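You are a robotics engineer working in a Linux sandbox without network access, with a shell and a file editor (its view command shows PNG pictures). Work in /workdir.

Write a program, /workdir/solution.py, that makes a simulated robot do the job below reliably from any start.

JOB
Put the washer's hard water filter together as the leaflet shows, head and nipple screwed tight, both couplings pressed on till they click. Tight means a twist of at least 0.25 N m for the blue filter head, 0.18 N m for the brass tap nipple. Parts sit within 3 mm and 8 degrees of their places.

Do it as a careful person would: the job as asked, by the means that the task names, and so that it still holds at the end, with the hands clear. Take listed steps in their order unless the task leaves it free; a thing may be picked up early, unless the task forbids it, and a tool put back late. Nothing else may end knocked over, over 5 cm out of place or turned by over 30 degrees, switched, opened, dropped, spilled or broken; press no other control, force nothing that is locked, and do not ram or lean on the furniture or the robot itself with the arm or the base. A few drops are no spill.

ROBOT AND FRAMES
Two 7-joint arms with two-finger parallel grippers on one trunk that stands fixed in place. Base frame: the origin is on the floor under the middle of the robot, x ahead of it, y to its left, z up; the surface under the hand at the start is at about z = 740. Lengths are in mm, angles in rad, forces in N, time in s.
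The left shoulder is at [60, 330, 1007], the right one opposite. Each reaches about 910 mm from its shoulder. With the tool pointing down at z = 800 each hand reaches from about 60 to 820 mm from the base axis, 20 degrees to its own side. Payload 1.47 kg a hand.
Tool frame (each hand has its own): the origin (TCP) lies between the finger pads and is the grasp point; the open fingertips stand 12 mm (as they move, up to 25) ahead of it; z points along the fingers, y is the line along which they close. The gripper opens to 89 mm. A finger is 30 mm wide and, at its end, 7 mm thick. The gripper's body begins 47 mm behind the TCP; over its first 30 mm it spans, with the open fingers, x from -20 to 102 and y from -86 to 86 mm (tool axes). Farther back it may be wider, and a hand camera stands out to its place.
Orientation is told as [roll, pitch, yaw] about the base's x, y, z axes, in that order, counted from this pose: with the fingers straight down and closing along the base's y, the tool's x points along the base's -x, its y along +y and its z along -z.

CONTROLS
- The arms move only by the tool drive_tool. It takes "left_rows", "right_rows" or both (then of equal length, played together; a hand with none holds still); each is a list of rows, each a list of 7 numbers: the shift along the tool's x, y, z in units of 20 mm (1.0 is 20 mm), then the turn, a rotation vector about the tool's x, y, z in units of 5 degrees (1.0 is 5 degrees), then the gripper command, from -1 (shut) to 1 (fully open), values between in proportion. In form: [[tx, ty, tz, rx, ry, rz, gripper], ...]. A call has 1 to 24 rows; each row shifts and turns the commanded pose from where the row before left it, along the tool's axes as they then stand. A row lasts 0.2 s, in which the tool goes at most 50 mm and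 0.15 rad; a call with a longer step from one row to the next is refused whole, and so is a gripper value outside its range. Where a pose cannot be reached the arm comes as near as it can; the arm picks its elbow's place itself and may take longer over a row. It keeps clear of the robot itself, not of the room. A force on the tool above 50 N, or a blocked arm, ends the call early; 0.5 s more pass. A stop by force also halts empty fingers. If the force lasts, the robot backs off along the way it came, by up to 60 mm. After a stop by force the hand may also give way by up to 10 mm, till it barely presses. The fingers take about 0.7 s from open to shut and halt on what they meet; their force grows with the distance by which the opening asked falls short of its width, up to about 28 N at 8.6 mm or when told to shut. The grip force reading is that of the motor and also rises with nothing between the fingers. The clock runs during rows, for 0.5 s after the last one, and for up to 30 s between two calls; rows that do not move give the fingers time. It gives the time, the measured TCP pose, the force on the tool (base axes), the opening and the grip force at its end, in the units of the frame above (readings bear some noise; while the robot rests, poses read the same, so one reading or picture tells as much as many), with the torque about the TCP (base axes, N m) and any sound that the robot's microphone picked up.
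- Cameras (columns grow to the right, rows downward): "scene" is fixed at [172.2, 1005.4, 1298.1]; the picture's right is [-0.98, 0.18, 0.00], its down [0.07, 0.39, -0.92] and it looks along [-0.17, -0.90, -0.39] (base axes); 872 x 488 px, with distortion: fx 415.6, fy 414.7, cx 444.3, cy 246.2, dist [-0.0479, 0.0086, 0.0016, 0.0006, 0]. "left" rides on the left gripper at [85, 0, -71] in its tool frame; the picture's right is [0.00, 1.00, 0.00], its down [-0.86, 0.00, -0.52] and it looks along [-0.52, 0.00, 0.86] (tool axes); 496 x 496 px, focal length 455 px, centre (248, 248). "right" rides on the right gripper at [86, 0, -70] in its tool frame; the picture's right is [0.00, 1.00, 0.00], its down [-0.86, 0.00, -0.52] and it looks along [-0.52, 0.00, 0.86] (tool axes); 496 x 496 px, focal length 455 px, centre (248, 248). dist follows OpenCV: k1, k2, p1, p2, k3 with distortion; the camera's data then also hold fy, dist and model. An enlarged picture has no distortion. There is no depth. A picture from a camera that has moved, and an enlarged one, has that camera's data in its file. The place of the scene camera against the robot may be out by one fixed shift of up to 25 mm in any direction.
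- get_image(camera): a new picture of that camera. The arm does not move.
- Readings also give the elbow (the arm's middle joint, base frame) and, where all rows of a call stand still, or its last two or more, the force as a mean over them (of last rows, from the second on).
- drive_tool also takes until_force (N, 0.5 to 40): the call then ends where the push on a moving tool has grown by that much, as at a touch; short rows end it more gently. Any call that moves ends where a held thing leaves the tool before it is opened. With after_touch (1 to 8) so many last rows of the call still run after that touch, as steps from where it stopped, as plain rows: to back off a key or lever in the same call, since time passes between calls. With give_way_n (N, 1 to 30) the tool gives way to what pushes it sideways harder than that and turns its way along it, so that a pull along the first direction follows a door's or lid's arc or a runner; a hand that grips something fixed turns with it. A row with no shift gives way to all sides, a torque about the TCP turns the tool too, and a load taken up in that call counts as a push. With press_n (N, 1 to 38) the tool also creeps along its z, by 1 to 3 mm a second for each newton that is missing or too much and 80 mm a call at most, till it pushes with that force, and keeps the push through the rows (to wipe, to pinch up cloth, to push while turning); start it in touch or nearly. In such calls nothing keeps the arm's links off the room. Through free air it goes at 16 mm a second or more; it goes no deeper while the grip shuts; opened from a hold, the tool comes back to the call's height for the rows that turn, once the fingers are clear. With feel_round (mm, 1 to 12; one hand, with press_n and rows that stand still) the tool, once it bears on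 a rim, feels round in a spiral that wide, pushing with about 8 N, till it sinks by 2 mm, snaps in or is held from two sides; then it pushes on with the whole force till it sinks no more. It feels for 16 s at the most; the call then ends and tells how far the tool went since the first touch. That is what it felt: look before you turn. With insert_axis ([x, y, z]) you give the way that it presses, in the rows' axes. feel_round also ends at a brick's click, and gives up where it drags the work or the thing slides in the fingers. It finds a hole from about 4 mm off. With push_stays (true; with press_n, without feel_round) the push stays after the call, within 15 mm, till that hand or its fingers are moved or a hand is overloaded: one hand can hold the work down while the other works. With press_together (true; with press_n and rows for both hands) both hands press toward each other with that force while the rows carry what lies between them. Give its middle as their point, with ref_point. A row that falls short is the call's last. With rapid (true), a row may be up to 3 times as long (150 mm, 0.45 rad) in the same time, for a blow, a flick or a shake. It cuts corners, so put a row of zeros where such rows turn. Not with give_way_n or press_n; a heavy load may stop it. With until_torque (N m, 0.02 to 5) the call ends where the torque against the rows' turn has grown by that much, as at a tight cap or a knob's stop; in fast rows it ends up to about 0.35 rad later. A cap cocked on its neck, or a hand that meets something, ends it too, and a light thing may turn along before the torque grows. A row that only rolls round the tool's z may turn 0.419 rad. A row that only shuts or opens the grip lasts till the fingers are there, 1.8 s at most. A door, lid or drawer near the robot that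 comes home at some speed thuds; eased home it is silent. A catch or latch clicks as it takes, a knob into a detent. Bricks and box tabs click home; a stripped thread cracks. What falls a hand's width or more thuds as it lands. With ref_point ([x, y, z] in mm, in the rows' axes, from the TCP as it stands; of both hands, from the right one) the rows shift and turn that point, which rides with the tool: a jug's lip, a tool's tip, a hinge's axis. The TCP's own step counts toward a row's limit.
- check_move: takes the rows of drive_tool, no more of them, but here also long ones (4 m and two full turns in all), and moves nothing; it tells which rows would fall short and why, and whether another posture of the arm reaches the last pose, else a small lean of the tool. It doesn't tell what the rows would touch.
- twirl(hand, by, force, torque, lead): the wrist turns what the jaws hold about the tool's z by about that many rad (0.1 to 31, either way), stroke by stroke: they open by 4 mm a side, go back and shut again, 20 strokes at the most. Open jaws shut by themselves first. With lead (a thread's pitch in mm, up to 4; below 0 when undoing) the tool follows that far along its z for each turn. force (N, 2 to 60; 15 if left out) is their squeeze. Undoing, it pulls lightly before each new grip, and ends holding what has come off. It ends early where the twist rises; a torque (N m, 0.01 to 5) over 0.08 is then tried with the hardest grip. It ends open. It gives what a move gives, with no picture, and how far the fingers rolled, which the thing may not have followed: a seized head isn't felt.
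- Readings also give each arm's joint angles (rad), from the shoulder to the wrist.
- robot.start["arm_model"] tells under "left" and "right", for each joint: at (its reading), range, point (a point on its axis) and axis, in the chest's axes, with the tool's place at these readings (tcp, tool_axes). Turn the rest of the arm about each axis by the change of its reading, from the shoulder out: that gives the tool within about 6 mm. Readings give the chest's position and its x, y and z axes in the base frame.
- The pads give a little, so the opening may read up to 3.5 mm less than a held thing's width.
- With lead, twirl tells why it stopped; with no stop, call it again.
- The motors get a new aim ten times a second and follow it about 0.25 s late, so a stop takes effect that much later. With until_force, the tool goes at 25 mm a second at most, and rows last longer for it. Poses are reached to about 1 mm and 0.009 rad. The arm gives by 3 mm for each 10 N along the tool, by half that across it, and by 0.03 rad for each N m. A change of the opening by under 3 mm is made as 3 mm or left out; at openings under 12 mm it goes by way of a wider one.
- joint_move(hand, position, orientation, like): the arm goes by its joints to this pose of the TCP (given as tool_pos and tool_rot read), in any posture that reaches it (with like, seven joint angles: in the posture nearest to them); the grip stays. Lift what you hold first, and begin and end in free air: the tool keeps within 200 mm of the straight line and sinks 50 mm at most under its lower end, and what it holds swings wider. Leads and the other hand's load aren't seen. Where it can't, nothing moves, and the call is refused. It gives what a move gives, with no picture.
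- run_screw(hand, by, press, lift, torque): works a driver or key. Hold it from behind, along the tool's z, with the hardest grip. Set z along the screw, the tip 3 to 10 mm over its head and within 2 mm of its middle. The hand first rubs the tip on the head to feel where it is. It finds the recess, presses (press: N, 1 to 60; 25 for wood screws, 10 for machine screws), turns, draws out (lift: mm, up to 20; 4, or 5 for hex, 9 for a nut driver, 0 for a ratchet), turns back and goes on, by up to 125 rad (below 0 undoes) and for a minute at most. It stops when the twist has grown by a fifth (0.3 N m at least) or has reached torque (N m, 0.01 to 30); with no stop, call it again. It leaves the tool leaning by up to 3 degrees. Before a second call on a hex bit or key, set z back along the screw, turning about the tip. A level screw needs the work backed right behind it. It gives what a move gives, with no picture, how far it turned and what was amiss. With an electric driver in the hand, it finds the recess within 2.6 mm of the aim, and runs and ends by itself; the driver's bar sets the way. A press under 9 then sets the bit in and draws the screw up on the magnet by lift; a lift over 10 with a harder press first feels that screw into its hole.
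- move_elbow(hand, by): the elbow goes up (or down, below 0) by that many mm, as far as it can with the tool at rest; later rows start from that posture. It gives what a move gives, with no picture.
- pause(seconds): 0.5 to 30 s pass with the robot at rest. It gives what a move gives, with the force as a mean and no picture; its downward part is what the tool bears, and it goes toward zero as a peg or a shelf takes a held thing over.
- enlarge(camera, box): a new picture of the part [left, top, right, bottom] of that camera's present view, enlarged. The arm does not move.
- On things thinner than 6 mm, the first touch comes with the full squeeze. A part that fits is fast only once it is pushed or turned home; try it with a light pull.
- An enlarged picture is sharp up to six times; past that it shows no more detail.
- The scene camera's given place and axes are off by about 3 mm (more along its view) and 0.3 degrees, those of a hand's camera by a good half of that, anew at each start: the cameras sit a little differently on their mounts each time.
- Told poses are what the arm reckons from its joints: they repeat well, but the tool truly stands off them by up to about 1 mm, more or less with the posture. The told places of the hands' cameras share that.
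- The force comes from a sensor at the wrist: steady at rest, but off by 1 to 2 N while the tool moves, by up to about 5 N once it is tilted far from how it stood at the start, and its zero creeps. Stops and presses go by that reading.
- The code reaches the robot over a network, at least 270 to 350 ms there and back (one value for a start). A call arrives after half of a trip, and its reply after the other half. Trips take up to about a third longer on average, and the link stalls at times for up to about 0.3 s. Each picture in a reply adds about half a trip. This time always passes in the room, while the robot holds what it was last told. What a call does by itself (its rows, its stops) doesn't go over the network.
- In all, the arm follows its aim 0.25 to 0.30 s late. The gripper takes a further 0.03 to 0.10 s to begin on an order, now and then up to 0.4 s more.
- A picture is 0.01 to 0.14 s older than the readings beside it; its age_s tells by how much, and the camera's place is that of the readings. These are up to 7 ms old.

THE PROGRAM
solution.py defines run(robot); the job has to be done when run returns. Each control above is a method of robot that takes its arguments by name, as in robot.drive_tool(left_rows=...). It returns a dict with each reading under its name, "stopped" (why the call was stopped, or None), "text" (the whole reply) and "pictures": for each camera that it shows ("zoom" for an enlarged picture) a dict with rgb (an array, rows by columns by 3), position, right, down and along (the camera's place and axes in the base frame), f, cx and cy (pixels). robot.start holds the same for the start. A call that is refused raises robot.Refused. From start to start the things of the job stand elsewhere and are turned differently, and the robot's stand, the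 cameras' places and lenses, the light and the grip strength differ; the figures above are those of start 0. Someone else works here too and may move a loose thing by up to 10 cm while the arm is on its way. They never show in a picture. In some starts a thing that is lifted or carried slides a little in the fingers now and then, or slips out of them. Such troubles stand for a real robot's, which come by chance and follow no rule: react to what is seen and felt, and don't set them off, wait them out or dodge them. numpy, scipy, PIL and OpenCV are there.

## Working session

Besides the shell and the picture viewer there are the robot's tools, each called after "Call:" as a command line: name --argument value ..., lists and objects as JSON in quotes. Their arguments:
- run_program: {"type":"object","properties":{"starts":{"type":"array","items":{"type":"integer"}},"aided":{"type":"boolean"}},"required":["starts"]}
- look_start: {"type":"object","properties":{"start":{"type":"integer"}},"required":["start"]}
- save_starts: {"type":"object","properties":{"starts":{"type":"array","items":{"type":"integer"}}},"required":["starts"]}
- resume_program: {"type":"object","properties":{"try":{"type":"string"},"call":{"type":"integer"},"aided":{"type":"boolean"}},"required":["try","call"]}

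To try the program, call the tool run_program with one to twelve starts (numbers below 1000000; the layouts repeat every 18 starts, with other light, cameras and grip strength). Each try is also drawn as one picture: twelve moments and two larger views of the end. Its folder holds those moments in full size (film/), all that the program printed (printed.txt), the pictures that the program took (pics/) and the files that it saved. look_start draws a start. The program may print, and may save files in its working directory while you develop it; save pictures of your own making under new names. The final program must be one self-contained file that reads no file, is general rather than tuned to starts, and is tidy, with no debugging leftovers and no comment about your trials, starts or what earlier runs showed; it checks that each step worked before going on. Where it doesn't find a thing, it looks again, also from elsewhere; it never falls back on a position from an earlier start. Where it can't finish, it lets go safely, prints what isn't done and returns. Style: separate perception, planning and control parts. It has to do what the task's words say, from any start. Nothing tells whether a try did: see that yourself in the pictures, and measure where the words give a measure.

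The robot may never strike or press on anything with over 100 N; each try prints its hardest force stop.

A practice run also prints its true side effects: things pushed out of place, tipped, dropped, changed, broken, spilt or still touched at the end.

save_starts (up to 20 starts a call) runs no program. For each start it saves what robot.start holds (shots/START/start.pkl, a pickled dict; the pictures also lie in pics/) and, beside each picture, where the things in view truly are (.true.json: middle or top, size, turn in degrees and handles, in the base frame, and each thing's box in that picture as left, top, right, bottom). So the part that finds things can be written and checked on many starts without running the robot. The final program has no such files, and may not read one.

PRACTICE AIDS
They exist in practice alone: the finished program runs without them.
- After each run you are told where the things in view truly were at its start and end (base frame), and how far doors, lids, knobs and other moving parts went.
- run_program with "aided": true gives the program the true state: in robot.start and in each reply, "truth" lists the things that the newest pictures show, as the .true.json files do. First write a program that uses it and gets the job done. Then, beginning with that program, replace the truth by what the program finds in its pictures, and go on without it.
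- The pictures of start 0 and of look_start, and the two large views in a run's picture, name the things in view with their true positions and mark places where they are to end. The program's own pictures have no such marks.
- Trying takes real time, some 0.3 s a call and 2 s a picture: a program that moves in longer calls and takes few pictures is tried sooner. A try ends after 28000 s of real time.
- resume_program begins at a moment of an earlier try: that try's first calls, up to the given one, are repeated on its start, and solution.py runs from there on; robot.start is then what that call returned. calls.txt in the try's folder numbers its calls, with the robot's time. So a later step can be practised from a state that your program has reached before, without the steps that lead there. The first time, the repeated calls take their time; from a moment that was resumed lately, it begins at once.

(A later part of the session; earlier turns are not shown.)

```bash
cd /workdir && wc -l src/*.py dev/*.py && cat src/0_head.py src/1_parts.py
```

```text
   118 src/0_head.py
   264 src/1_parts.py
   444 src/2_perception.py
   458 src/3_planning.py
   481 src/4_control.py
   106 src/5_job.py
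   109 dev/base.py
    49 dev/base2.py
    34 dev/calib.py
    39 dev/col.py
    78 dev/fake.py
    30 dev/geo0.py
    26 dev/layouts.py
    17 dev/mont.py
    24 dev/pt.py
    75 dev/solid0.py
    19 dev/t1.py
    21 dev/t2.py
    92 dev/trace.py
    18 dev/tri.py
  2502 total
"""Put the washer's hard water filter together, in the order of its leaflet.

Sections: geometry, the parts, perception, planning, control, the job.
Lengths are in mm and angles in rad; places are in the base frame unless said otherwise.
"""
from dataclasses import dataclass, field, replace
from functools import cached_property, lru_cache
from itertools import islice, product

import cv2
import numpy as np
from scipy import ndimage
from scipy.optimize import least_squares
from scipy.spatial import cKDTree
from scipy.spatial.transform import Rotation

# =====================================================================================
# Geometry
# =====================================================================================

TABLE = 740.0
UP = np.array([0.0, 0.0, 1.0])
TOOL_DOWN = np.diag([-1.0, 1.0, -1.0])
DEG = np.pi / 180


class Trouble(Exception):
    """Something did not go as planned; the step may be tried again."""


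class Replan(Trouble):
    """A close look showed a thing otherwise than it was planned for."""


def unit(v):
    v = np.asarray(v, float)
    return v / np.maximum(np.linalg.norm(v, axis=-1, keepdims=True), 1e-12)


def level(heading):
    """The level unit vector with this heading."""
    return np.array([np.cos(heading), np.sin(heading), 0.0])


def heading_of(v):
    return float(np.arctan2(v[1], v[0]))


def wrap(angle):
    return (angle + np.pi) % (2 * np.pi) - np.pi


def at_height(point, z):
    return np.array([point[0], point[1], z], float)


def level_distance(a, b):
    return float(np.hypot(a[0] - b[0], a[1] - b[1]))


def turn(rotation_vector):
    return Rotation.from_rotvec(rotation_vector).as_matrix()


def turn_between(start, end):
    """The rotation vector, in base axes, that takes one orientation to another."""
    return Rotation.from_matrix(end @ start.T).as_rotvec()


def angle_between(a, b):
    return float(np.arccos(np.clip(unit(a) @ unit(b), -1, 1)))


@dataclass(frozen=True)
class Pose:
    """A place and an orientation, whose columns are the x, y and z axes."""

    p: np.ndarray
    R: np.ndarray

    def __matmul__(self, other):
        return Pose(self.p + self.R @ other.p, self.R @ other.R)

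    def inverse(self):
        return Pose(-self.R.T @ self.p, self.R.T)

    def apply(self, points):
        return self.p + np.asarray(points, float) @ self.R.T

    def shifted(self, by):
        return Pose(self.p + by, self.R)

    def rolled(self, angle):
        return Pose(self.p, self.R @ turn(angle * UP))

    @property
    def z(self):
        return self.R[:, 2]


def tilted(heading, tilt=0.0):
    """The orientation whose z axis leans by `tilt` from the vertical toward `heading`."""
    return turn(heading * UP) @ turn([0.0, tilt, 0.0])


def tool_axes(heading, lean=0.0, side=0.0):
    """A tool that points down with its camera toward `heading`.

    With `lean` the hand leans toward its camera, with `side` toward one of its fingers.
    """
    return tilted(heading, lean) @ turn([np.pi + side, 0.0, 0.0])


def finger_reach(opening):
    """How far the fingertips stand ahead of the TCP; they swing on parallel links."""
    return np.sqrt(55.0 ** 2 - (np.asarray(opening) / 2 - 9.04) ** 2) - 30.04


# =====================================================================================
# The parts
# =====================================================================================

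PAINTS = ("blue", "green", "red", "orange", "brass", "yellow", "white", "steel", "grey", "black", "wood")
BLUE, GREEN, RED, ORANGE, BRASS, YELLOW, WHITE, STEEL, GREY, BLACK, WOOD = range(len(PAINTS))
ANY = -1


@dataclass
class Features:
    """What a shape shows to an eye: points on edges, on painted faces and just outside it."""

    edges: np.ndarray
    tangents: np.ndarray
    faces: np.ndarray
    paints: np.ndarray
    fringe: np.ndarray

    def moved(self, pose):
        return Features(pose.apply(self.edges), self.tangents @ pose.R.T,
                        pose.apply(self.faces), self.paints, pose.apply(self.fringe))

    def kept(self, test):
        edge, face = test(self.edges), test(self.faces)
        return Features(self.edges[edge], self.tangents[edge], self.faces[face], self.paints[face],
                        self.fringe[test(self.fringe)])

    @staticmethod
    def joined(pieces):
        return Features(*(np.concatenate(arrays) for arrays in zip(*(vars(p).values() for p in pieces))))


class Solid:
    """A solid of revolution about z.

    Its outline is a loop of (radius, height, paint): outward along the bottom, up the outside
    and back. The paint is that of the face which starts at that corner.
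    """

    GRID = 0.1
    STEPS = np.concatenate([np.arange(0.5, 4, 0.5), np.arange(4, 64, 1.2)])

    def __init__(self, *outline):
        self.corners = np.array([corner[:2] for corner in outline], float)
        self.paints = np.array([corner[2] for corner in outline])
        self.sides = np.roll(self.corners, -1, 0) - self.corners
        self.normals = unit(self.sides[:, ::-1] * [1, -1])
        self.radius, self.height = self.corners.max(0)
        self.filled = np.zeros((int(self.height / self.GRID) + 20, int(self.radius / self.GRID) + 20), np.uint8)
        cv2.fillPoly(self.filled, [np.round((self.corners + [0, 1]) / self.GRID).astype(np.int32)], 1)
        self.filled = cv2.erode(self.filled, np.ones((3, 3), np.uint8))

    def contains(self, points):
        rows = np.clip((points[..., 2] + 1) / self.GRID + 0.5, 0, self.filled.shape[0] - 1)
        columns = np.minimum(np.hypot(points[..., 0], points[..., 1]) / self.GRID + 0.5, self.filled.shape[1] - 1)
        return self.filled[rows.astype(int), columns.astype(int)] > 0

    def hides(self, points, eye, steps=STEPS):
        """Which points lie behind the solid; all in its own frame."""
        return self.contains(points[:, None] + unit(eye - points)[:, None] * steps[:, None]).any(1)

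    def depth_below(self, axis):
        """How far the solid reaches below its origin when its axis points this way."""
        return float(np.max(self.corners[:, 0] * np.hypot(axis[0], axis[1]) - self.corners[:, 1] * axis[2]))

    def features(self, pose, eye):
        sight = eye - pose.p
        across = unit(np.cross(pose.z, sight + 1e-6))
        facing = Pose(pose.p, np.column_stack([np.cross(across, pose.z), across, pose.z]))
        bearing = round(angle_between(sight, pose.z) / (2 * DEG))
        return self._seen_from(bearing, round(8 * np.log(np.linalg.norm(sight)))).moved(facing)

    @lru_cache(maxsize=4000)
    def _seen_from(self, bearing, remoteness):
        eye = np.exp(remoteness / 8) * np.array([np.sin(2 * DEG * bearing) + 1e-6, 0, np.cos(2 * DEG * bearing)])
        edges, tangents = self._edges(eye)
        faces, paints = self._faces(eye)
        middle = UP * self.height / 2
        outward = unit(np.cross(tangents, eye - edges))
        outward *= np.sign(np.sum(outward * (edges - middle), 1))[:, None]
        fringe = (edges + 3 * outward)[::2]
        fringe = fringe[~self.hides(fringe, eye, np.arange(-60, 60, 1.0))]
        return Features(edges, tangents, faces, paints, fringe).kept(lambda points: ~self.hides(points, eye))

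    def _facing(self, side, radius, height, angles, eye):
        return self.normals[side, 0] * (eye[0] * np.cos(angles) - radius) + self.normals[side, 1] * (eye[2] - height)

    @staticmethod
    def around(radius, height, angles):
        return np.stack(np.broadcast_arrays(radius * np.cos(angles), radius * np.sin(angles), height), -1)

    def _edges(self, eye, spacing=1.3):
        points, tangents = [], []
        for i, (radius, height) in enumerate(self.corners):
            if radius > 1:
                angles = np.linspace(0, 2 * np.pi, int(2 * np.pi * radius / spacing), endpoint=False)
                before, after = (self._facing(side, radius, height, angles, eye) > 0 for side in (i - 1, i))
                sharp = self.normals[i - 1] @ self.normals[i] < 0.8 or self.paints[i - 1] != self.paints[i]
                angles = angles[(before ^ after) | (before & after & sharp)]
                points.append(self.around(radius, height, angles))
                tangents.append(self.around(1.0, 0.0, angles + np.pi / 2))
            (outward, upward), length = self.normals[i], np.linalg.norm(self.sides[i])
            if outward > 0.1 and length > 1.5:
                cosine = (outward * radius - upward * (eye[2] - height)) / (outward * eye[0])
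                for angle in (np.arccos(cosine), -np.arccos(cosine)) if abs(cosine) < 1 else ():
                    along = self.corners[i] + np.arange(spacing / 2, length, spacing)[:, None] * unit(self.sides[i])
                    points.append(self.around(along[:, 0], along[:, 1], angle))
                    tangents.append(self.around(*unit(self.sides[i]), np.full(len(along), angle)))
        return np.concatenate(points), np.concatenate(tangents)

    def _faces(self, eye, count=900):
        areas = (self.corners[:, 0] + self.sides[:, 0] / 2) * np.linalg.norm(self.sides, axis=1)
        chance = np.random.default_rng(0)
        side = chance.choice(len(areas), count, p=areas / areas.sum())
        radius, height = (self.corners[side] + chance.uniform(0.1, 0.9, (count, 1)) * self.sides[side]).T
        angles = chance.uniform(0, 2 * np.pi, count)
        seen = self._facing(side, radius, height, angles, eye) > chance.random(count) * np.linalg.norm(eye)
        seen &= self.paints[side] != ANY
        return self.around(radius, height, angles)[seen], self.paints[side][seen]


def bossed_disc(paint):
    return Solid((5.6, 0, paint), (19, 0, paint), (19, 2.8, paint), (9, 2.8, paint), (9, 12, paint), (5.6, 12, ANY))


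def cartridge(height, paint, side):
    return Solid((6.2, 0, paint), (18.5, 0, side), (18.5, height, paint), (6.2, height, ANY),
                 (5.5, height - 1, ANY), (5.5, 1, ANY))


def coupling(collar, body):
    return Solid((7.6, 0, collar), (13.2, 0, collar), (13.2, 17, collar), (11.1, 17, body), (11.1, 27, body),
                 (6.3, 31, body), (6.6, 36, body), (5.9, 46, body), (4, 46, ANY), (4, 18, ANY), (7.6, 18, ANY))


@dataclass(frozen=True, eq=False)
class Part:
    """A part of the filter. Its origin is the middle of its bottom face, as it is to be fitted."""

    name: str
    shape: Solid
    key_paint: int
    width: float = 0.0  # between the fingers when it is taken upright
    tips: float = 0.0  # height of the fingertips over its origin in that grip
    girth: float = 0.0  # between the fingers when it is taken lying
    lies_at: tuple = ()  # tilts at which it can rest on its side
    reversible: bool = False


STRAINER = Part("steel strainer", bossed_disc(STEEL), STEEL, 18.0, 4.5)
WHITE_CARTRIDGE = Part("white cartridge", cartridge(36, WHITE, STEEL), WHITE, 37.0, 22.0, 37.0, (90 * DEG,), True)
DIVIDER = Part("green divider", bossed_disc(GREEN), GREEN, 18.0, 4.5)
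ORANGE_CARTRIDGE = Part("orange cartridge", cartridge(26, ORANGE, ORANGE), ORANGE, 37.0, 13.0, 37.0, (90 * DEG,), True)
RING = Part("sealing ring", Solid((23.8, 0, BLACK), (27.5, 0, BLACK), (27.5, 5, BLACK), (23.8, 5, BLACK)),
            BLACK, 9.0, 1.2, reversible=True)
HEAD = Part("filter head", Solid((23.5, 0, BLUE), (27.5, 0, BLUE), (27.5, 18.4, BLUE), (25.8, 20, BLUE),
                                 (14.6, 20, BLUE), (14.6, 31, BLUE), (11.2, 31, BLUE), (10.5, 30, BLUE),
                                 (10.5, 20, ANY), (0, 20, ANY), (0, 14, ANY), (23.5, 14, BLUE)),
            BLUE, 55.0, 4.0, 55.0, (90 * DEG,))
WASHER = Part("screen washer", Solid((0, 0, RED), (9.9, 0, RED), (9.9, 2.9, RED), (5.7, 2.9, ANY), (5.7, 11, ANY),
                                     (4.6, 13, ANY), (2.5, 14, ANY), (0, 14, ANY)),
              RED, 11.4, 5.5, 19.8, (112 * DEG,))
NIPPLE = Part("tap nipple", Solid((4, 0, BRASS), (9.9, 0, BRASS), (9.9, 11, BRASS), (14, 11, BRASS),
                                  (14, 21.6, BRASS), (7, 21.6, BRASS), (7, 36.8, BRASS), (5.8, 38, BRASS),
                                  (4, 38, ANY)),
              BRASS, 28.0, 12.0, 28.0, (92 * DEG, 114 * DEG, 70 * DEG))
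YELLOW_COUPLING = Part("yellow coupling", coupling(YELLOW, WHITE), YELLOW, 22.2, 18.5, 26.4, (100 * DEG,))
GREY_COUPLING = Part("grey coupling", coupling(GREY, GREY), GREY, 22.2, 18.5, 26.4, (100 * DEG,))

RING_WALL = 23.0  # from the ring's middle to the middle of a grip on its wall
REST_HEIGHT, REST_RADIUS = 13.0, 36.0
BASE_HEIGHT, BASE_HALF_WIDTH, BASE_BACK, BASE_FRONT = 12.0, 29.0, -34.0, 74.0
SPIGOT_PLACE, SPIGOT_TOP = 56.0, 28.0
FLANGE_HEIGHT, NECK_TOP, PORT_TOP = 83.0, 102.0, 122.0
SPIGOT = Part("spigot", Solid((0, 0, ANY), (7, 0, BLUE), (7, 14.8, BLUE), (5.8, 16, BLUE), (4, 16, ANY), (0, 16, ANY)), BLUE)
FLANGE = Part("flange", Solid((23, 0, BLUE), (27.5, 0, BLUE), (27.5, 3, BLUE), (23, 3, ANY)), BLUE)
TUBE = Solid((0, 0, ANY), (23, 0, ANY), (23, 72, ANY), (0, 72, ANY))


class BowlShape:
    """The bowl: its origin is under the tube's axis and its x axis points to the spigot."""

    radius, height = 27.5, NECK_TOP

    def __init__(self):
        angles = np.linspace(0, np.pi / 2, 14)
        corners = [(BASE_FRONT, 1, 20.0), (BASE_BACK, 1, 14.0), (BASE_BACK, -1, 14.0), (BASE_FRONT, -1, 20.0)]
        loop = np.concatenate([
            np.array([x - np.sign(x) * r, y * (BASE_HALF_WIDTH - r), 0]) + Solid.around(r, 0.0, angles + i * np.pi / 2)
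            for i, (x, y, r) in enumerate(corners)])
        loop = np.vstack([loop, loop[:1]])
        lengths = np.concatenate([[0], np.cumsum(np.linalg.norm(np.diff(loop, axis=0), axis=1))])
        self.rim = np.column_stack([np.interp(np.arange(0, lengths[-1], 1.6), lengths, c) for c in loop.T])
        self.along = unit(np.roll(self.rim, -1, 0) - np.roll(self.rim, 1, 0))
        self.deck = np.array([(x, y, BASE_HEIGHT) for x in np.arange(-26, 66, 5.0) for y in np.arange(-22.5, 23, 5)])

    def features(self, pose, eye):
        eye = pose.inverse().apply(eye)
        outward = np.cross(self.along, UP)
        near = np.sum(outward * (eye - self.rim), 1) > 0
        outline = self.rim + np.where(near, 0.5, BASE_HEIGHT - 0.5)[:, None] * UP
        base = Features(outline, self.along, self.deck, np.full(len(self.deck), BLUE), (outline + 4 * outward)[::2])
        foot = UP * BASE_HEIGHT
        spigot = SPIGOT.shape.features(Pose(foot + [SPIGOT_PLACE, 0, 0], np.eye(3)), eye)
        low = Features.joined([base, replace(spigot, fringe=spigot.fringe[:0])])
        low = low.kept(lambda points: ~TUBE.hides(points - foot, eye - foot, np.arange(0, 150, 3.0)))
        flange = FLANGE.shape.features(Pose(UP * FLANGE_HEIGHT, np.eye(3)), eye)
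        return Features.joined([low, replace(flange, fringe=flange.fringe[:0])]).moved(pose)


BOWL = Part("filter bowl", BowlShape(), BLUE, 55.0, 74.0)


@dataclass(frozen=True)
class Step:
    """A step of the leaflet. The heights are those of the part's origin over the table."""

    part: Part
    mouth: float  # where it meets the rim of its seat
    lodged: float  # how far the hand can lower it without force
    home: float
    pitch: float = 0.0  # of its thread
    twist: float = 0.0  # N m to tighten it with
    clicks: bool = False


LEAFLET = (
    Step(STRAINER, NECK_TOP, NECK_TOP - STRAINER.tips, 12.0),
    Step(WHITE_CARTRIDGE, NECK_TOP, NECK_TOP - WHITE_CARTRIDGE.tips, 24.0),
    Step(DIVIDER, NECK_TOP, NECK_TOP - DIVIDER.tips, 60.0),
    Step(ORANGE_CARTRIDGE, NECK_TOP, NECK_TOP - ORANGE_CARTRIDGE.tips, 72.0),
    Step(RING, NECK_TOP, NECK_TOP - RING.tips, 86.0),
    Step(HEAD, NECK_TOP, 100.0, 91.0, pitch=3.0, twist=0.35),
    Step(WASHER, PORT_TOP, PORT_TOP - WASHER.tips, 110.5),
    Step(NIPPLE, PORT_TOP, 120.0, 113.0, pitch=1.8, twist=0.26),
    Step(YELLOW_COUPLING, 151.0, 146.0, 135.0, clicks=True),
    Step(GREY_COUPLING, SPIGOT_TOP, 23.0, 12.0, clicks=True),
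)


@dataclass(frozen=True)
class Thing:
    """A part where it is believed to be; `match` tells how well a picture bore that out."""

    part: Part
    pose: Pose
    match: float = 0.0

    @property
    def middle(self):
        return self.pose.p + self.pose.z * self.part.shape.height / 2

    @property
    def tilt(self):
        return angle_between(self.pose.z, UP)

    @property
    def heading(self):
        """Where the top of a thing on the table leans to, or where the bowl's spigot is."""
        return heading_of(np.cross(self.pose.R[:, 1], UP))
```

```bash
cd /workdir && cat src/3_planning.py
```

```text
# =====================================================================================
# Planning
# =====================================================================================

HEADINGS = np.arange(0, 360, 15) * DEG
FINGER_HALF_WIDTH = 15.0
STANDOFF = 75.0  # how far back along its fingers a hand waits before it closes in
HOVER = 62.0  # how far over its seat a held part waits
HOLD_OPENING = 78.0
STROKE = 125 * DEG
MIDFIELD = np.array([470.0, -100.0, TABLE])


class Arm:
    """The kinematics of one arm, for many poses at once, with its elbow up."""

    WRIST_REACH = 641.0
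    FREE = [0, 1, 3, 4, 5]

    def __init__(self, model, chest):
        self.at, self.limits = np.array(model["at"]), np.array(model["range"])
        self.points, self.axes = chest.apply(model["point"]), unit(model["axis"]) @ chest.R.T
        self.tool = chest @ Pose(np.array(model["tcp"]), Rotation.from_matrix(np.transpose(model["tool_axes"])).as_matrix())
        self.shoulder = self.points[0]

    def forward(self, angles):
        """The tool's places and axes, and a point on each joint's axis with that axis."""
        count = len(angles)
        turns = turn((self.axes * (angles - self.at)[..., None]).reshape(-1, 3)).reshape(count, 7, 3, 3)
        rotation, shift = np.tile(np.eye(3), (count, 1, 1)), np.zeros((count, 3))
        points, axes = np.empty((count, 7, 3)), np.empty((count, 7, 3))
        for i in range(7):
            points[:, i], axes[:, i] = rotation @ self.points[i] + shift, rotation @ self.axes[i]
            rotation = rotation @ turns[:, i]
            shift = points[:, i] - rotation @ self.points[i]
        return shift + rotation @ self.tool.p, rotation @ self.tool.R, points, axes

    def solve(self, poses):
        """Joint angles for the poses, and how awkward each posture is (inf where there is none)."""
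        places, goals = np.array([pose.p for pose in poses]), np.array([pose.R for pose in poses])
        outward = places - 247 * goals[..., 2] - self.shoulder
        angles = np.tile([0.0, 0.2, 0.0, 1.7, 0.0, 1.2, 0.0], (len(poses), 1))
        angles[:, 0] = self.axes[0, 2] * np.arctan2(outward[:, 1], outward[:, 0])
        for _ in range(18):
            tips, frames, points, axes = self.forward(angles)
            error = np.hstack([(places - tips) / 300, goals[..., 2] - frames[..., 2]])
            slopes = np.concatenate([np.cross(axes, tips[:, None] - points) / 300,
                                     np.cross(axes, frames[:, None, :, 2])], 2)[:, self.FREE]
            step = np.linalg.solve(slopes @ slopes.transpose(0, 2, 1) + 1e-3 * np.eye(5), slopes @ error[..., None])[..., 0]
            angles[:, self.FREE] += step * 0.5 / np.maximum(np.abs(step).max(1, keepdims=True), 0.5)
        tips, frames, points, _ = self.forward(angles)
        across = np.einsum("nij,ni->nj", frames, goals[..., 0])
        angles[:, 6] = wrap(np.sign(self.axes[6] @ self.tool.z) * np.arctan2(across[:, 1], across[:, 0]))
        spare = np.minimum(angles - self.limits[:, 0], self.limits[:, 1] - angles).min(1)
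        stretch = np.linalg.norm(points[:, 5] - self.shoulder, axis=1)
        cost = (2 * ramp(spare, 0.5, 0.1) + 3 * ramp(stretch, 590, self.WRIST_REACH) + 3 * ramp(stretch, 280, 180)
                + 5 * ramp(angles[:, 5], 0.7, 0.3) + ramp(np.abs(angles[:, 4]), 0.8, 1.8))
        possible = ((np.linalg.norm(places - tips, axis=1) < 2) & (np.linalg.norm(error, axis=1) < 0.02) & (spare > 0.12)
                    & (stretch < self.WRIST_REACH) & (angles[:, 5] > 0.3))
        return angles, np.where(possible, cost, np.inf)


def spread_over(*spans, spacing=17.0):
    """Points on the faces of a box."""
    grids = [np.linspace(low, high, max(2, int(abs(high - low) / spacing) + 2)) for low, high in spans]
    return [point for point in product(*grids) if any(v in span for v, span in zip(point, spans))]


@lru_cache(maxsize=100)
def hand_points(opening):
    """Points on the fingers, and on the rest of the hand with its camera, in the tool frame."""
    tip, inner = finger_reach(opening), opening / 2
    finger = (spread_over((-15, 15), (inner, inner + 7), (tip, tip - 11))
              + spread_over((-15, 15), (inner + 13, inner + 14), (tip - 11, tip - 37)))
    link = [point for x in (-12, 12) for point in np.linspace((x, inner + 22, tip - 34), (x, 53 + 0.4 * opening, -35 - 0.35 * opening), 4)]
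    camera = [(x, y, z) for x, z in ((74, -79), (99, -64), (111, -84), (86, -98), (92, -81), (62, -106), (45, -117))
              for y in (-14, 0, 14)]
    body = (spread_over((-22, 28), (-53, 53), (-45, -100)) + spread_over((-38, 38), (-50, 50), (-110, -180), spacing=25.0)
            + spread_over((-57, -40), (-25, 25), (-80, -118), spacing=25.0))
    mirror = np.array([1, -1, 1])
    return np.vstack([finger, finger * mirror]), np.vstack([link, link * mirror, camera, body])


def outline_points(part):
    """Points on a part's outside, in its own frame."""
    if part is BOWL:
        return np.vstack([part.shape.rim[::8], outline_points(FLANGE) + UP * (NECK_TOP - 3)])
    return np.concatenate([Solid.around(radius, height, HEADINGS[::2]) for radius, height in part.shape.corners])


@dataclass
class World:
    """What is believed: the room, the loose things and what has been fitted so far."""

    room: Room = field(default_factory=Room)
    things: dict = field(default_factory=dict)
    fitted: dict = field(default_factory=dict)  # the height of each fitted part's origin
    clicked: set = field(default_factory=set)
    last_seen: dict = field(default_factory=dict)
    rest: np.ndarray = None  # where the ring's wooden rest stands
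    station: np.ndarray = None  # where the bowl was found to be well placed

    def forget(self, part):
        self.last_seen[part] = self.things.pop(part).middle

    def seat(self, part, height):
        """The part upright at this height over its place in the filter."""
        bowl = self.things[BOWL].pose
        aside = SPIGOT_PLACE if part in (GREY_COUPLING, SPIGOT) else 0.0
        return Thing(part, bowl @ Pose(np.array([aside, 0.0, height]), np.eye(3)))

    def landmark(self, part=None):
        """What shows best where this part's seat is."""
        if part is GREY_COUPLING:
            return self.seat(SPIGOT, BASE_HEIGHT)
        top = next((p for p in (NIPPLE, HEAD, RING) if p in self.fitted and p is not part), None)
        return self.seat(top, self.fitted[top]) if top else self.seat(FLANGE, FLANGE_HEIGHT)

    def posts_of(self, thing):
        """Upright cylinders (x, y, radius, top) that contain the thing."""
        shape = thing.part.shape
        if thing.part is not BOWL:
            ends = [thing.pose.p + thing.pose.z * shape.height * k for k in (0.25, 0.75)]
            lying = np.hypot(*thing.pose.z[:2])
            top = thing.middle[2] + shape.height / 2 * abs(thing.pose.z[2]) + shape.radius * lying
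            return [(*end[:2], shape.radius + 3 * lying, top) for end in ends]
        spans = [(x, 31.0, BASE_HEIGHT) for x in (-5.0, 20.0, 45.0)] + [(0.0, 28.0, NECK_TOP), (SPIGOT_PLACE, 7.0, SPIGOT_TOP)]
        for part, height in self.fitted.items():
            spans.append((SPIGOT_PLACE * (part is GREY_COUPLING), part.shape.radius, height + part.shape.height))
        return [(*thing.pose.apply([x, 0, 0])[:2], radius, TABLE + top) for x, radius, top in spans]

    def posts(self, ignore=()):
        posts = [post for part, thing in self.things.items() if part not in ignore for post in self.posts_of(thing)]
        if self.rest is not None and RING not in ignore:
            posts.append((*self.rest[:2], REST_RADIUS, TABLE + REST_HEIGHT))
        return np.array(posts + self.room.clutter).reshape(-1, 4)

    def room_at(self, places, ignore=()):
        """How much bare table there is round each place."""
        posts = self.posts(ignore)
        gaps = np.linalg.norm(places[:, None, :2] - posts[:, :2], axis=2) - posts[:, 2]
        return np.minimum(gaps.min(1, initial=np.inf), self.room.inset(places) - 15)


@dataclass(frozen=True)
class Grasp:
    """Where a hand takes a thing, and how the thing then sits in its tool frame."""

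    hand: object
    pose: Pose
    load: Thing
    width: float
    cost: float

    @property
    def opening(self):
        return self.width + {RING: 10.0, BOWL: 24.0}.get(self.load.part, 18.0)


def fingers_at(tips, axes, width):
    """The tool pose that puts the middle of the fingertips here."""
    return Pose(tips - finger_reach(width) * axes[:, 2], axes)


def backed_off(pose, distance=STANDOFF):
    return pose.shifted(-distance * pose.z)


def top_grasps(hand, thing, lean):
    """Grasps of an upright thing from above, with the hand leaning so far toward its camera."""
    part = thing.part
    upright = thing.pose if part is BOWL else Pose(thing.pose.p, np.eye(3))
    walls = product((RING_WALL, -RING_WALL), (0, 5 * DEG, 10 * DEG)) if part is RING else [(0.0, 0.0)]
    for (aside, side), heading in product(walls, HEADINGS):
        axes = tool_axes(heading, lean)
        tips = upright.p + UP * (part.tips + 9 * abs(np.sin(lean))) + aside * axes[:, 1]
        load = Thing(part, fingers_at(tips, axes, part.width).inverse() @ upright)
        pose = fingers_at(tips, tool_axes(heading, lean, side * np.sign(aside)), part.width)
        swing = abs(load.pose.R[0, 0]) if part is BOWL else 0.0
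        yield Grasp(hand, pose, load, part.width, (0.2 * abs(lean) + 0.5 * side) / DEG + swing)


def side_grasps(hand, thing, leans):
    """Grasps across a lying thing, with the hand leaning toward the thing's top."""
    part, heading = thing.part, thing.heading
    lying = Pose(thing.pose.p, tilted(heading, thing.tilt))
    for lean, camera_low in product(leans, (True, False)):
        axes = tool_axes(heading, lean) if camera_low else tool_axes(heading + np.pi, -lean)
        half_edge = FINGER_HALF_WIDTH * (level(heading) * np.cos(lean) - UP * np.sin(lean))
        rise = TABLE + 2.0 - 2 * half_edge[2] - lying.p[2]
        corner = lying.p + UP * rise + level(heading) * (1.5 - rise * lying.z[2]) / np.sin(thing.tilt)
        pose = fingers_at(corner + half_edge, axes, part.girth)
        yield Grasp(hand, pose, Thing(part, pose.inverse() @ lying), part.girth, 0.0)


def cheapest(options, costs, what):
    if not len(options) or not np.isfinite(np.min(costs)):
        raise Trouble(f"no way to {what}")
    return options[int(np.argmin(costs))]


class Planner:
    """Chooses poses and routes that the arms reach and that keep clear of everything."""

    def __init__(self, world, hands):
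        self.world, self.hands = world, hands

    @staticmethod
    def _arm_balls(places, frames, joints):
        chain = [joints[:, 0], joints[:, 3], joints[:, 5], places - 247 * frames[..., 2], places - 170 * frames[..., 2]]
        centres = [start + k * (end - start) for start, end, count in zip(chain, chain[1:], (4, 6, 2, 2))
                   for k in np.arange(1, count + 1) / count]
        return np.stack(centres, 1), np.repeat([65.0, 62.0, 52.0, 42.0], (4, 6, 2, 2))

    def _gaps_to_other_arm(self, hand, points, centres, radii):
        other = next(h for h in self.hands if h is not hand)
        (its_centres,), its_radii = self._arm_balls(*other.arm.forward(other.joints[None])[:3])
        its_hand = cKDTree(other.pose.apply(np.vstack(hand_points(round(other.opening)))))
        gaps = [its_hand.query(points, distance_upper_bound=80)[0] - 6, its_hand.query(centres)[0] - radii]
        for centre, radius in zip(its_centres, its_radii):
            gaps.append(np.linalg.norm(points[:, ::3] - centre, axis=2) - radius)
            gaps.append(np.linalg.norm(centres - centre, axis=2) - radius - radii)
        return gaps

    def clearance(self, hand, angles, opening, poses=None, load=None, ignore=(), landing=False, alone=False):
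        """The least gap round hand, load and arm in each posture.

        In a `landing` the fingers and the load may come to the table; `alone` leaves the other arm out.
        """
        places, frames, joints, _ = hand.arm.forward(angles)
        if poses is not None:
            places, frames = np.array([pose.p for pose in poses]), np.array([pose.R for pose in poses])
        fingers, body = hand_points(round(opening))
        carried = load.pose.apply(outline_points(load.part)) if load else np.zeros((0, 3))
        points = places[:, None] + np.vstack([body, fingers, carried]) @ frames.transpose(0, 2, 1)
        centres, radii = self._arm_balls(places, frames, joints)
        gaps = [points[:, :len(body) if landing else None, 2] - TABLE, self.world.room.clearance(points),
                centres[..., 2] - TABLE - radii, self.world.room.clearance(centres) - radii]
        lowest = points[..., 2].min(0)
        for x, y, radius, top in self.world.posts(ignore):
            low = points[:, lowest < top + 40]
            beside, above = np.hypot(low[..., 0] - x, low[..., 1] - y) - radius, low[..., 2] - top
            gaps.append(np.where((beside > 0) & (above > 0), np.hypot(beside, above), np.maximum(beside, above)))
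            gaps.append(np.hypot(np.hypot(centres[..., 0] - x, centres[..., 1] - y), np.maximum(centres[..., 2] - top, 0)) - radii - radius)
        if not alone:
            gaps += self._gaps_to_other_arm(hand, points, centres, radii)
        return np.min([gap.min(1, initial=np.inf) for gap in gaps], 0)

    def rate(self, hand, poses, opening, least=3.0, **surroundings):
        """How awkward each pose is for the hand: inf where it is out of reach or has too little room."""
        angles, costs = hand.arm.solve(poses)
        some = np.flatnonzero(np.isfinite(costs))
        if len(some):
            gaps = self.clearance(hand, angles[some], opening, [poses[i] for i in some], **surroundings)
            costs[some] += np.where(gaps < least, np.inf, 12 * np.exp(-np.maximum(gaps, 0) / 11))
        return costs

    def rate_landings(self, hand, poses, opening, ignore=(), load=None):
        """As `rate`, for poses to which the hand comes along its fingers."""
        costs = self.rate(hand, poses, opening, ignore=ignore, load=load, landing=True, alone=True)
        for distance, least in ((STANDOFF / 2, 3.0), (STANDOFF, 8.0)):
            some = np.flatnonzero(np.isfinite(costs))
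            if len(some):
                costs[some] += 0.3 * self.rate(hand, [backed_off(poses[i], distance) for i in some], opening, least,
                                               ignore=ignore, alone=True)
        return costs

    def ranked(self, grasps):
        """Those of the grasps that can be made, the easiest first."""
        rated = []
        for hand in self.hands:
            own = [grasp for grasp in grasps if grasp.hand is hand]
            if own:
                costs = self.rate_landings(hand, [grasp.pose for grasp in own], own[0].opening, [own[0].load.part])
                rated += [replace(g, cost=g.cost + c) for g, c in zip(own, costs) if np.isfinite(g.cost + c)]
        return sorted(rated, key=lambda grasp: grasp.cost)

    # Fitting parts

    def seatings(self, hand, step, load, width):
        """Tool poses that hold the load on the rim of its seat, and how awkward each is."""
        mouth, depth = self.world.seat(step.part, step.mouth).pose, step.mouth - (step.home if step.clicks else step.lodged)
        poses = [mouth.rolled(heading) @ load.pose.inverse() for heading in HEADINGS]
        ignore = [step.part] if step.part is GREY_COUPLING else [step.part, BOWL]
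        costs = self.rate(hand, [pose.shifted(-depth * UP) for pose in poses], width + 12, ignore=ignore, landing=True, alone=True)
        return poses, costs + 0.3 * self.rate(hand, [pose.shifted(HOVER * UP) for pose in poses], width + 12, ignore=ignore, alone=True)

    def grasp_to_fit(self, thing, step):
        """The best grasp of an upright part with which it can also be fitted, or None."""
        grasps = []
        for hand, lean in product(self.hands, (0,) if thing.part is RING else (0, -6, 6, -12, 12, -18, 18)):
            own = list(top_grasps(hand, thing, lean * DEG))
            onward = self.seatings(hand, step, own[0].load, thing.part.width)[1].min()
            grasps += [replace(grasp, cost=grasp.cost + onward) for grasp in own if np.isfinite(onward)]
        return next(iter(self.ranked(grasps)), None)

    # Moving things about on the table

    def _places(self, spacing):
        places = np.array(list(product(np.arange(300, 680, spacing), np.arange(-420, 200, spacing), [TABLE])))
        return places[self.world.room.inset(places) > 55]

    def free_spots(self, hand, part, near, count):
        """Roomy places on the table that the hand reaches with ease, not too far from here."""
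        places = self._places(20.0)
        room = self.world.room_at(places, [part])
        reach = np.linalg.norm((places - hand.arm.shoulder)[:, :2], axis=1)
        costs = (0.06 * np.linalg.norm(places - near, axis=1) + 0.2 * np.maximum(np.abs(reach - 470) - 60, 0)
                 - np.minimum(room, 90) + 0.4 * np.maximum(170 - self.world.room.inset(places), 0))
        if BOWL in self.world.things:
            costs += 0.5 * np.maximum(190 - np.linalg.norm(places - self.world.things[BOWL].pose.p, axis=1), 0)
        spots = []
        for i in np.argsort(costs):
            if room[i] > part.shape.radius + 20 and len(spots) < count and all(level_distance(places[i], s) > 70 for s in spots):
                spots.append(places[i])
        return spots

    def _landings(self, hand, load, opening, goals_for):
        goals, costs = goals_for(hand)
        poses = [goal.pose @ load.pose.inverse() for goal in goals]
        return goals, (costs + self.rate_landings(hand, poses, opening, [load.part], load) if goals else costs)

    def _best_move(self, grasps, goals_for, what):
        """The best of the grasps for reaching one of the goals, which `goals_for` lists with their costs."""
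        goals_for = lru_cache(goals_for)
        costs = [grasp.cost + self._landings(grasp.hand, grasp.load, grasp.opening, goals_for)[1].min(initial=np.inf)
                 for grasp in grasps]
        return cheapest(grasps, costs, what), goals_for

    def landing(self, hand, goals_for):
        """The best of the goals for what the hand holds, as it holds it."""
        return cheapest(*self._landings(hand, hand.load, hand.opening + 18, goals_for), f"put the {hand.load.part.name} down")

    def _resting_goals(self, hand, part, near, tilts):
        ways = list(product(enumerate(self.free_spots(hand, part, at_height(near, TABLE), 5)), HEADINGS[::2], tilts))
        return ([resting(part, spot, heading, tilt) for (_, spot), heading, tilt in ways],
                np.array([0.5 * rank + 8 * (tilt - tilts[0]) for (rank, _), _, tilt in ways]))

    def stand_up(self, thing):
        """How to take a lying thing and set it on its foot; let go a little aslant, it rights itself."""
        leans = np.arange(25, 61, 5) * DEG
        grasps = self.ranked([grasp for hand in self.hands for grasp in side_grasps(hand, thing, leans)])
        return self._best_move(grasps[:7], lambda hand: self._resting_goals(hand, thing.part, thing.middle, (6 * DEG, 14 * DEG)),
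                               f"stand the {thing.part.name} up")

    def shift(self, thing):
        """How to bring a thing, as it rests, to where there is more room to handle it."""
        lying = thing.tilt > 30 * DEG

        def goals_for(hand):
            goals, costs = self._resting_goals(hand, thing.part, MIDFIELD, (thing.tilt * lying,))
            if lying and goals:
                onward = [list(side_grasps(hand, goal, [50 * DEG]))[1] for goal in goals]
                costs = costs + self.rate_landings(hand, [g.pose for g in onward], onward[0].opening, [thing.part])
            return goals, costs

        if lying:
            grasps = [g for hand in self.hands for g in side_grasps(hand, thing, np.arange(-30, 31, 10) * DEG)]
        else:
            grasps = [g for hand in self.hands for lean in (0, -10, 10, -20) for g in top_grasps(hand, thing, lean * DEG)]
        return self._best_move(self.ranked(grasps)[:3], goals_for, f"shift the {thing.part.name}")

    def put_aside(self, hand):
        """Where to set down what the hand holds, in the attitude in which it is held."""
        held = Thing(hand.load.part, hand.pose @ hand.load.pose)
        tilts = (held.tilt,) if held.tilt > 30 * DEG else (0.0,)
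        return self.landing(hand, lambda _: self._resting_goals(hand, held.part, held.middle, tilts))

    # The bowl's station

    @staticmethod
    def hold_pose(bowl):
        """Where the left hand pinches the base, leaning in over the spigot."""
        axes = tool_axes(heading_of(bowl.R[:, 0]), 30 * DEG)
        return fingers_at(bowl.apply([54.0, 0.0, 2.0]) - FINGER_HALF_WIDTH * axes[:, 0], axes, 2 * BASE_HALF_WIDTH)

    def rate_stations(self, bowls):
        """How awkward the job would be with the bowl at each of these poses."""
        left = self.hands[0]
        gone = [BOWL] + [step.part for step in LEAFLET[:4]] + [HEAD]
        costs = self.rate_landings(left, [self.hold_pose(bowl) for bowl in bowls], HOLD_OPENING, gone)
        costs += np.array([4 * abs(wrap(heading_of(bowl.R[:, 0]) - 95 * DEG)) ** 2 for bowl in bowls])
        for hand, height in zip(self.hands, (220.0, 290.0)):
            away = [heading_of(bowl.p - hand.arm.shoulder) for bowl in bowls]
            costs += hand.arm.solve([Pose(bowl.p + height * UP, tool_axes(h)) for bowl, h in zip(bowls, away)])[1]
        axis, toe = (self.world.room_at(np.array([bowl.apply([x, 0, 0]) for bowl in bowls]), [BOWL]) for x in (0, 45))
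        return np.where(np.minimum(axis, toe) < 42, np.inf, costs + 8 * ramp(axis, 105, 45) ** 2 + 2 * ramp(toe, 70, 40))

    def move_to_station(self):
        """How to bring the bowl to where both hands can work on it; None if it is well placed."""
        bowl = self.world.things[BOWL]
        places = self._places(20.0)
        places = places[(self.world.room_at(places, [BOWL]) > 42) & (places[:, 1] > -220)]
        stations = [Pose(place, tilted(heading * DEG)) for place in places for heading in (65, 95, 125)]
        costs = self.rate_stations([bowl.pose] + stations)
        if costs[0] < costs.min() + 3:
            return None
        costs = costs[1:] + 0.004 * np.array([level_distance(station.p, bowl.pose.p) for station in stations])
        best = np.argsort(costs)[:25]
        grasps = self.ranked([g for hand in self.hands for lean in (0, -8, 8) for g in top_grasps(hand, bowl, lean * DEG)])
        return self._best_move(grasps[:14], lambda _: ([Thing(BOWL, stations[i]) for i in best], costs[best]), "move the bowl")

    def stroke_start(self, hand, grip):
        """The roll of this grip on the tower from which a whole stroke of screwing is free."""
        starts = [Pose(grip, tool_axes(heading)) for heading in HEADINGS]
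        stages = [[start.rolled(k * STROKE) for start in starts] for k in np.linspace(0, 1.1, 6)]
        costs = np.mean([self.rate(hand, poses, 66, ignore=[BOWL]) for poses in stages], 0)
        rolled = hand.arm.solve(stages[-1])[0][:, 6] - hand.arm.solve(starts)[0][:, 6]
        return cheapest(starts, np.where(np.abs(rolled) < np.pi, costs, np.inf), "turn the part")

    # Looking and travelling

    def viewpoint(self, hands, target, distance, slope, heading):
        """A hand and its pose to see the target from this far, as nearly as may be from this side."""
        options, costs = [], []
        for hand in hands:
            mount = hand.lens.mount
            frames = [tool_axes(heading + offset, np.arccos(-mount.z[0]) - slope) for offset in HEADINGS]
            poses = [Pose(target - axes @ (mount.p + distance * mount.z), axes) for axes in frames]
            options += [(hand, pose) for pose in poses]
            costs += list(self.rate(hand, poses, hand.opening, 20.0, alone=True) + 6 * np.abs(wrap(HEADINGS)))
        return cheapest(options, costs, "get a view")

    def opposite_views(self, hand, point):
        """Four poses over a point: from two opposite sides, each near and far."""
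        rounds = [[Pose(point + UP * height, tool_axes(heading + side)) for side, height in
                   ((0, 110), (0, 35), (np.pi, 35), (np.pi, 110))] for heading in HEADINGS]
        costs = self.rate(hand, sum(rounds, []), hand.opening, 10.0, alone=True).reshape(-1, 4).sum(1)
        return cheapest(rounds, costs, "look at the bowl from both sides")

    def _leg_is_clear(self, hand, start, end):
        angles = np.linspace(start, end, 8 + int(12 * np.abs(end - start).max()))
        gaps = self.clearance(hand, angles, hand.opening, load=hand.load, ignore=[hand.load.part] if hand.load else ())
        places = hand.arm.forward(angles)[0]
        gone = np.concatenate([[0], np.cumsum(np.linalg.norm(np.diff(places, axis=0), axis=1) + 60 * np.abs(np.diff(angles, axis=0)).max(1))])
        needed = np.minimum(np.minimum(gaps[0] + 0.08 * gone, gaps[-1] + 0.08 * (gone[-1] - gone)) - 2, 22)
        astray = np.linalg.norm(np.cross(places - places[0], unit(places[-1] - places[0])), axis=1)
        return (gaps >= needed).all() and astray.max() < 180 and places[:, 2].min() > min(places[[0, -1], 2]) - 40

    def routes(self, hand, goal):
        """Clear routes to the goal, the lowest first, as lists of (pose, joint angles)."""
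        def raised(pose, height):
            outward = at_height(pose.p - hand.arm.shoulder, 0.0)
            rise = max(height - pose.p[2], 0.0)
            return pose.shifted(rise * (UP - 0.45 * unit(outward) * (np.linalg.norm(outward) > 590)))

        side = np.sign(hand.arm.shoulder[1])
        hub = Pose(np.array([430.0, 200.0 * side, 1060.0]), tool_axes(-0.3 * side))
        for through, height in product(([], [hub]), (0, 835, 875, 925, 985, 1050, 1120)):
            ways = [[], [raised(hand.pose, height)], [raised(goal, height)], [raised(hand.pose, height), *through, raised(goal, height)]]
            for way in ways[3:] if through else ways[1:] if height else ways[:1]:
                stops = [pose for pose in way if min(np.linalg.norm(pose.p - end.p) for end in (hand.pose, goal)) > 10] + [goal]
                angles, costs = hand.arm.solve(stops)
                if np.isfinite(costs).all() and all(self._leg_is_clear(hand, start, end)
                                                    for start, end in zip([hand.joints, *angles], angles)):
                    yield list(zip(stops, angles))
```

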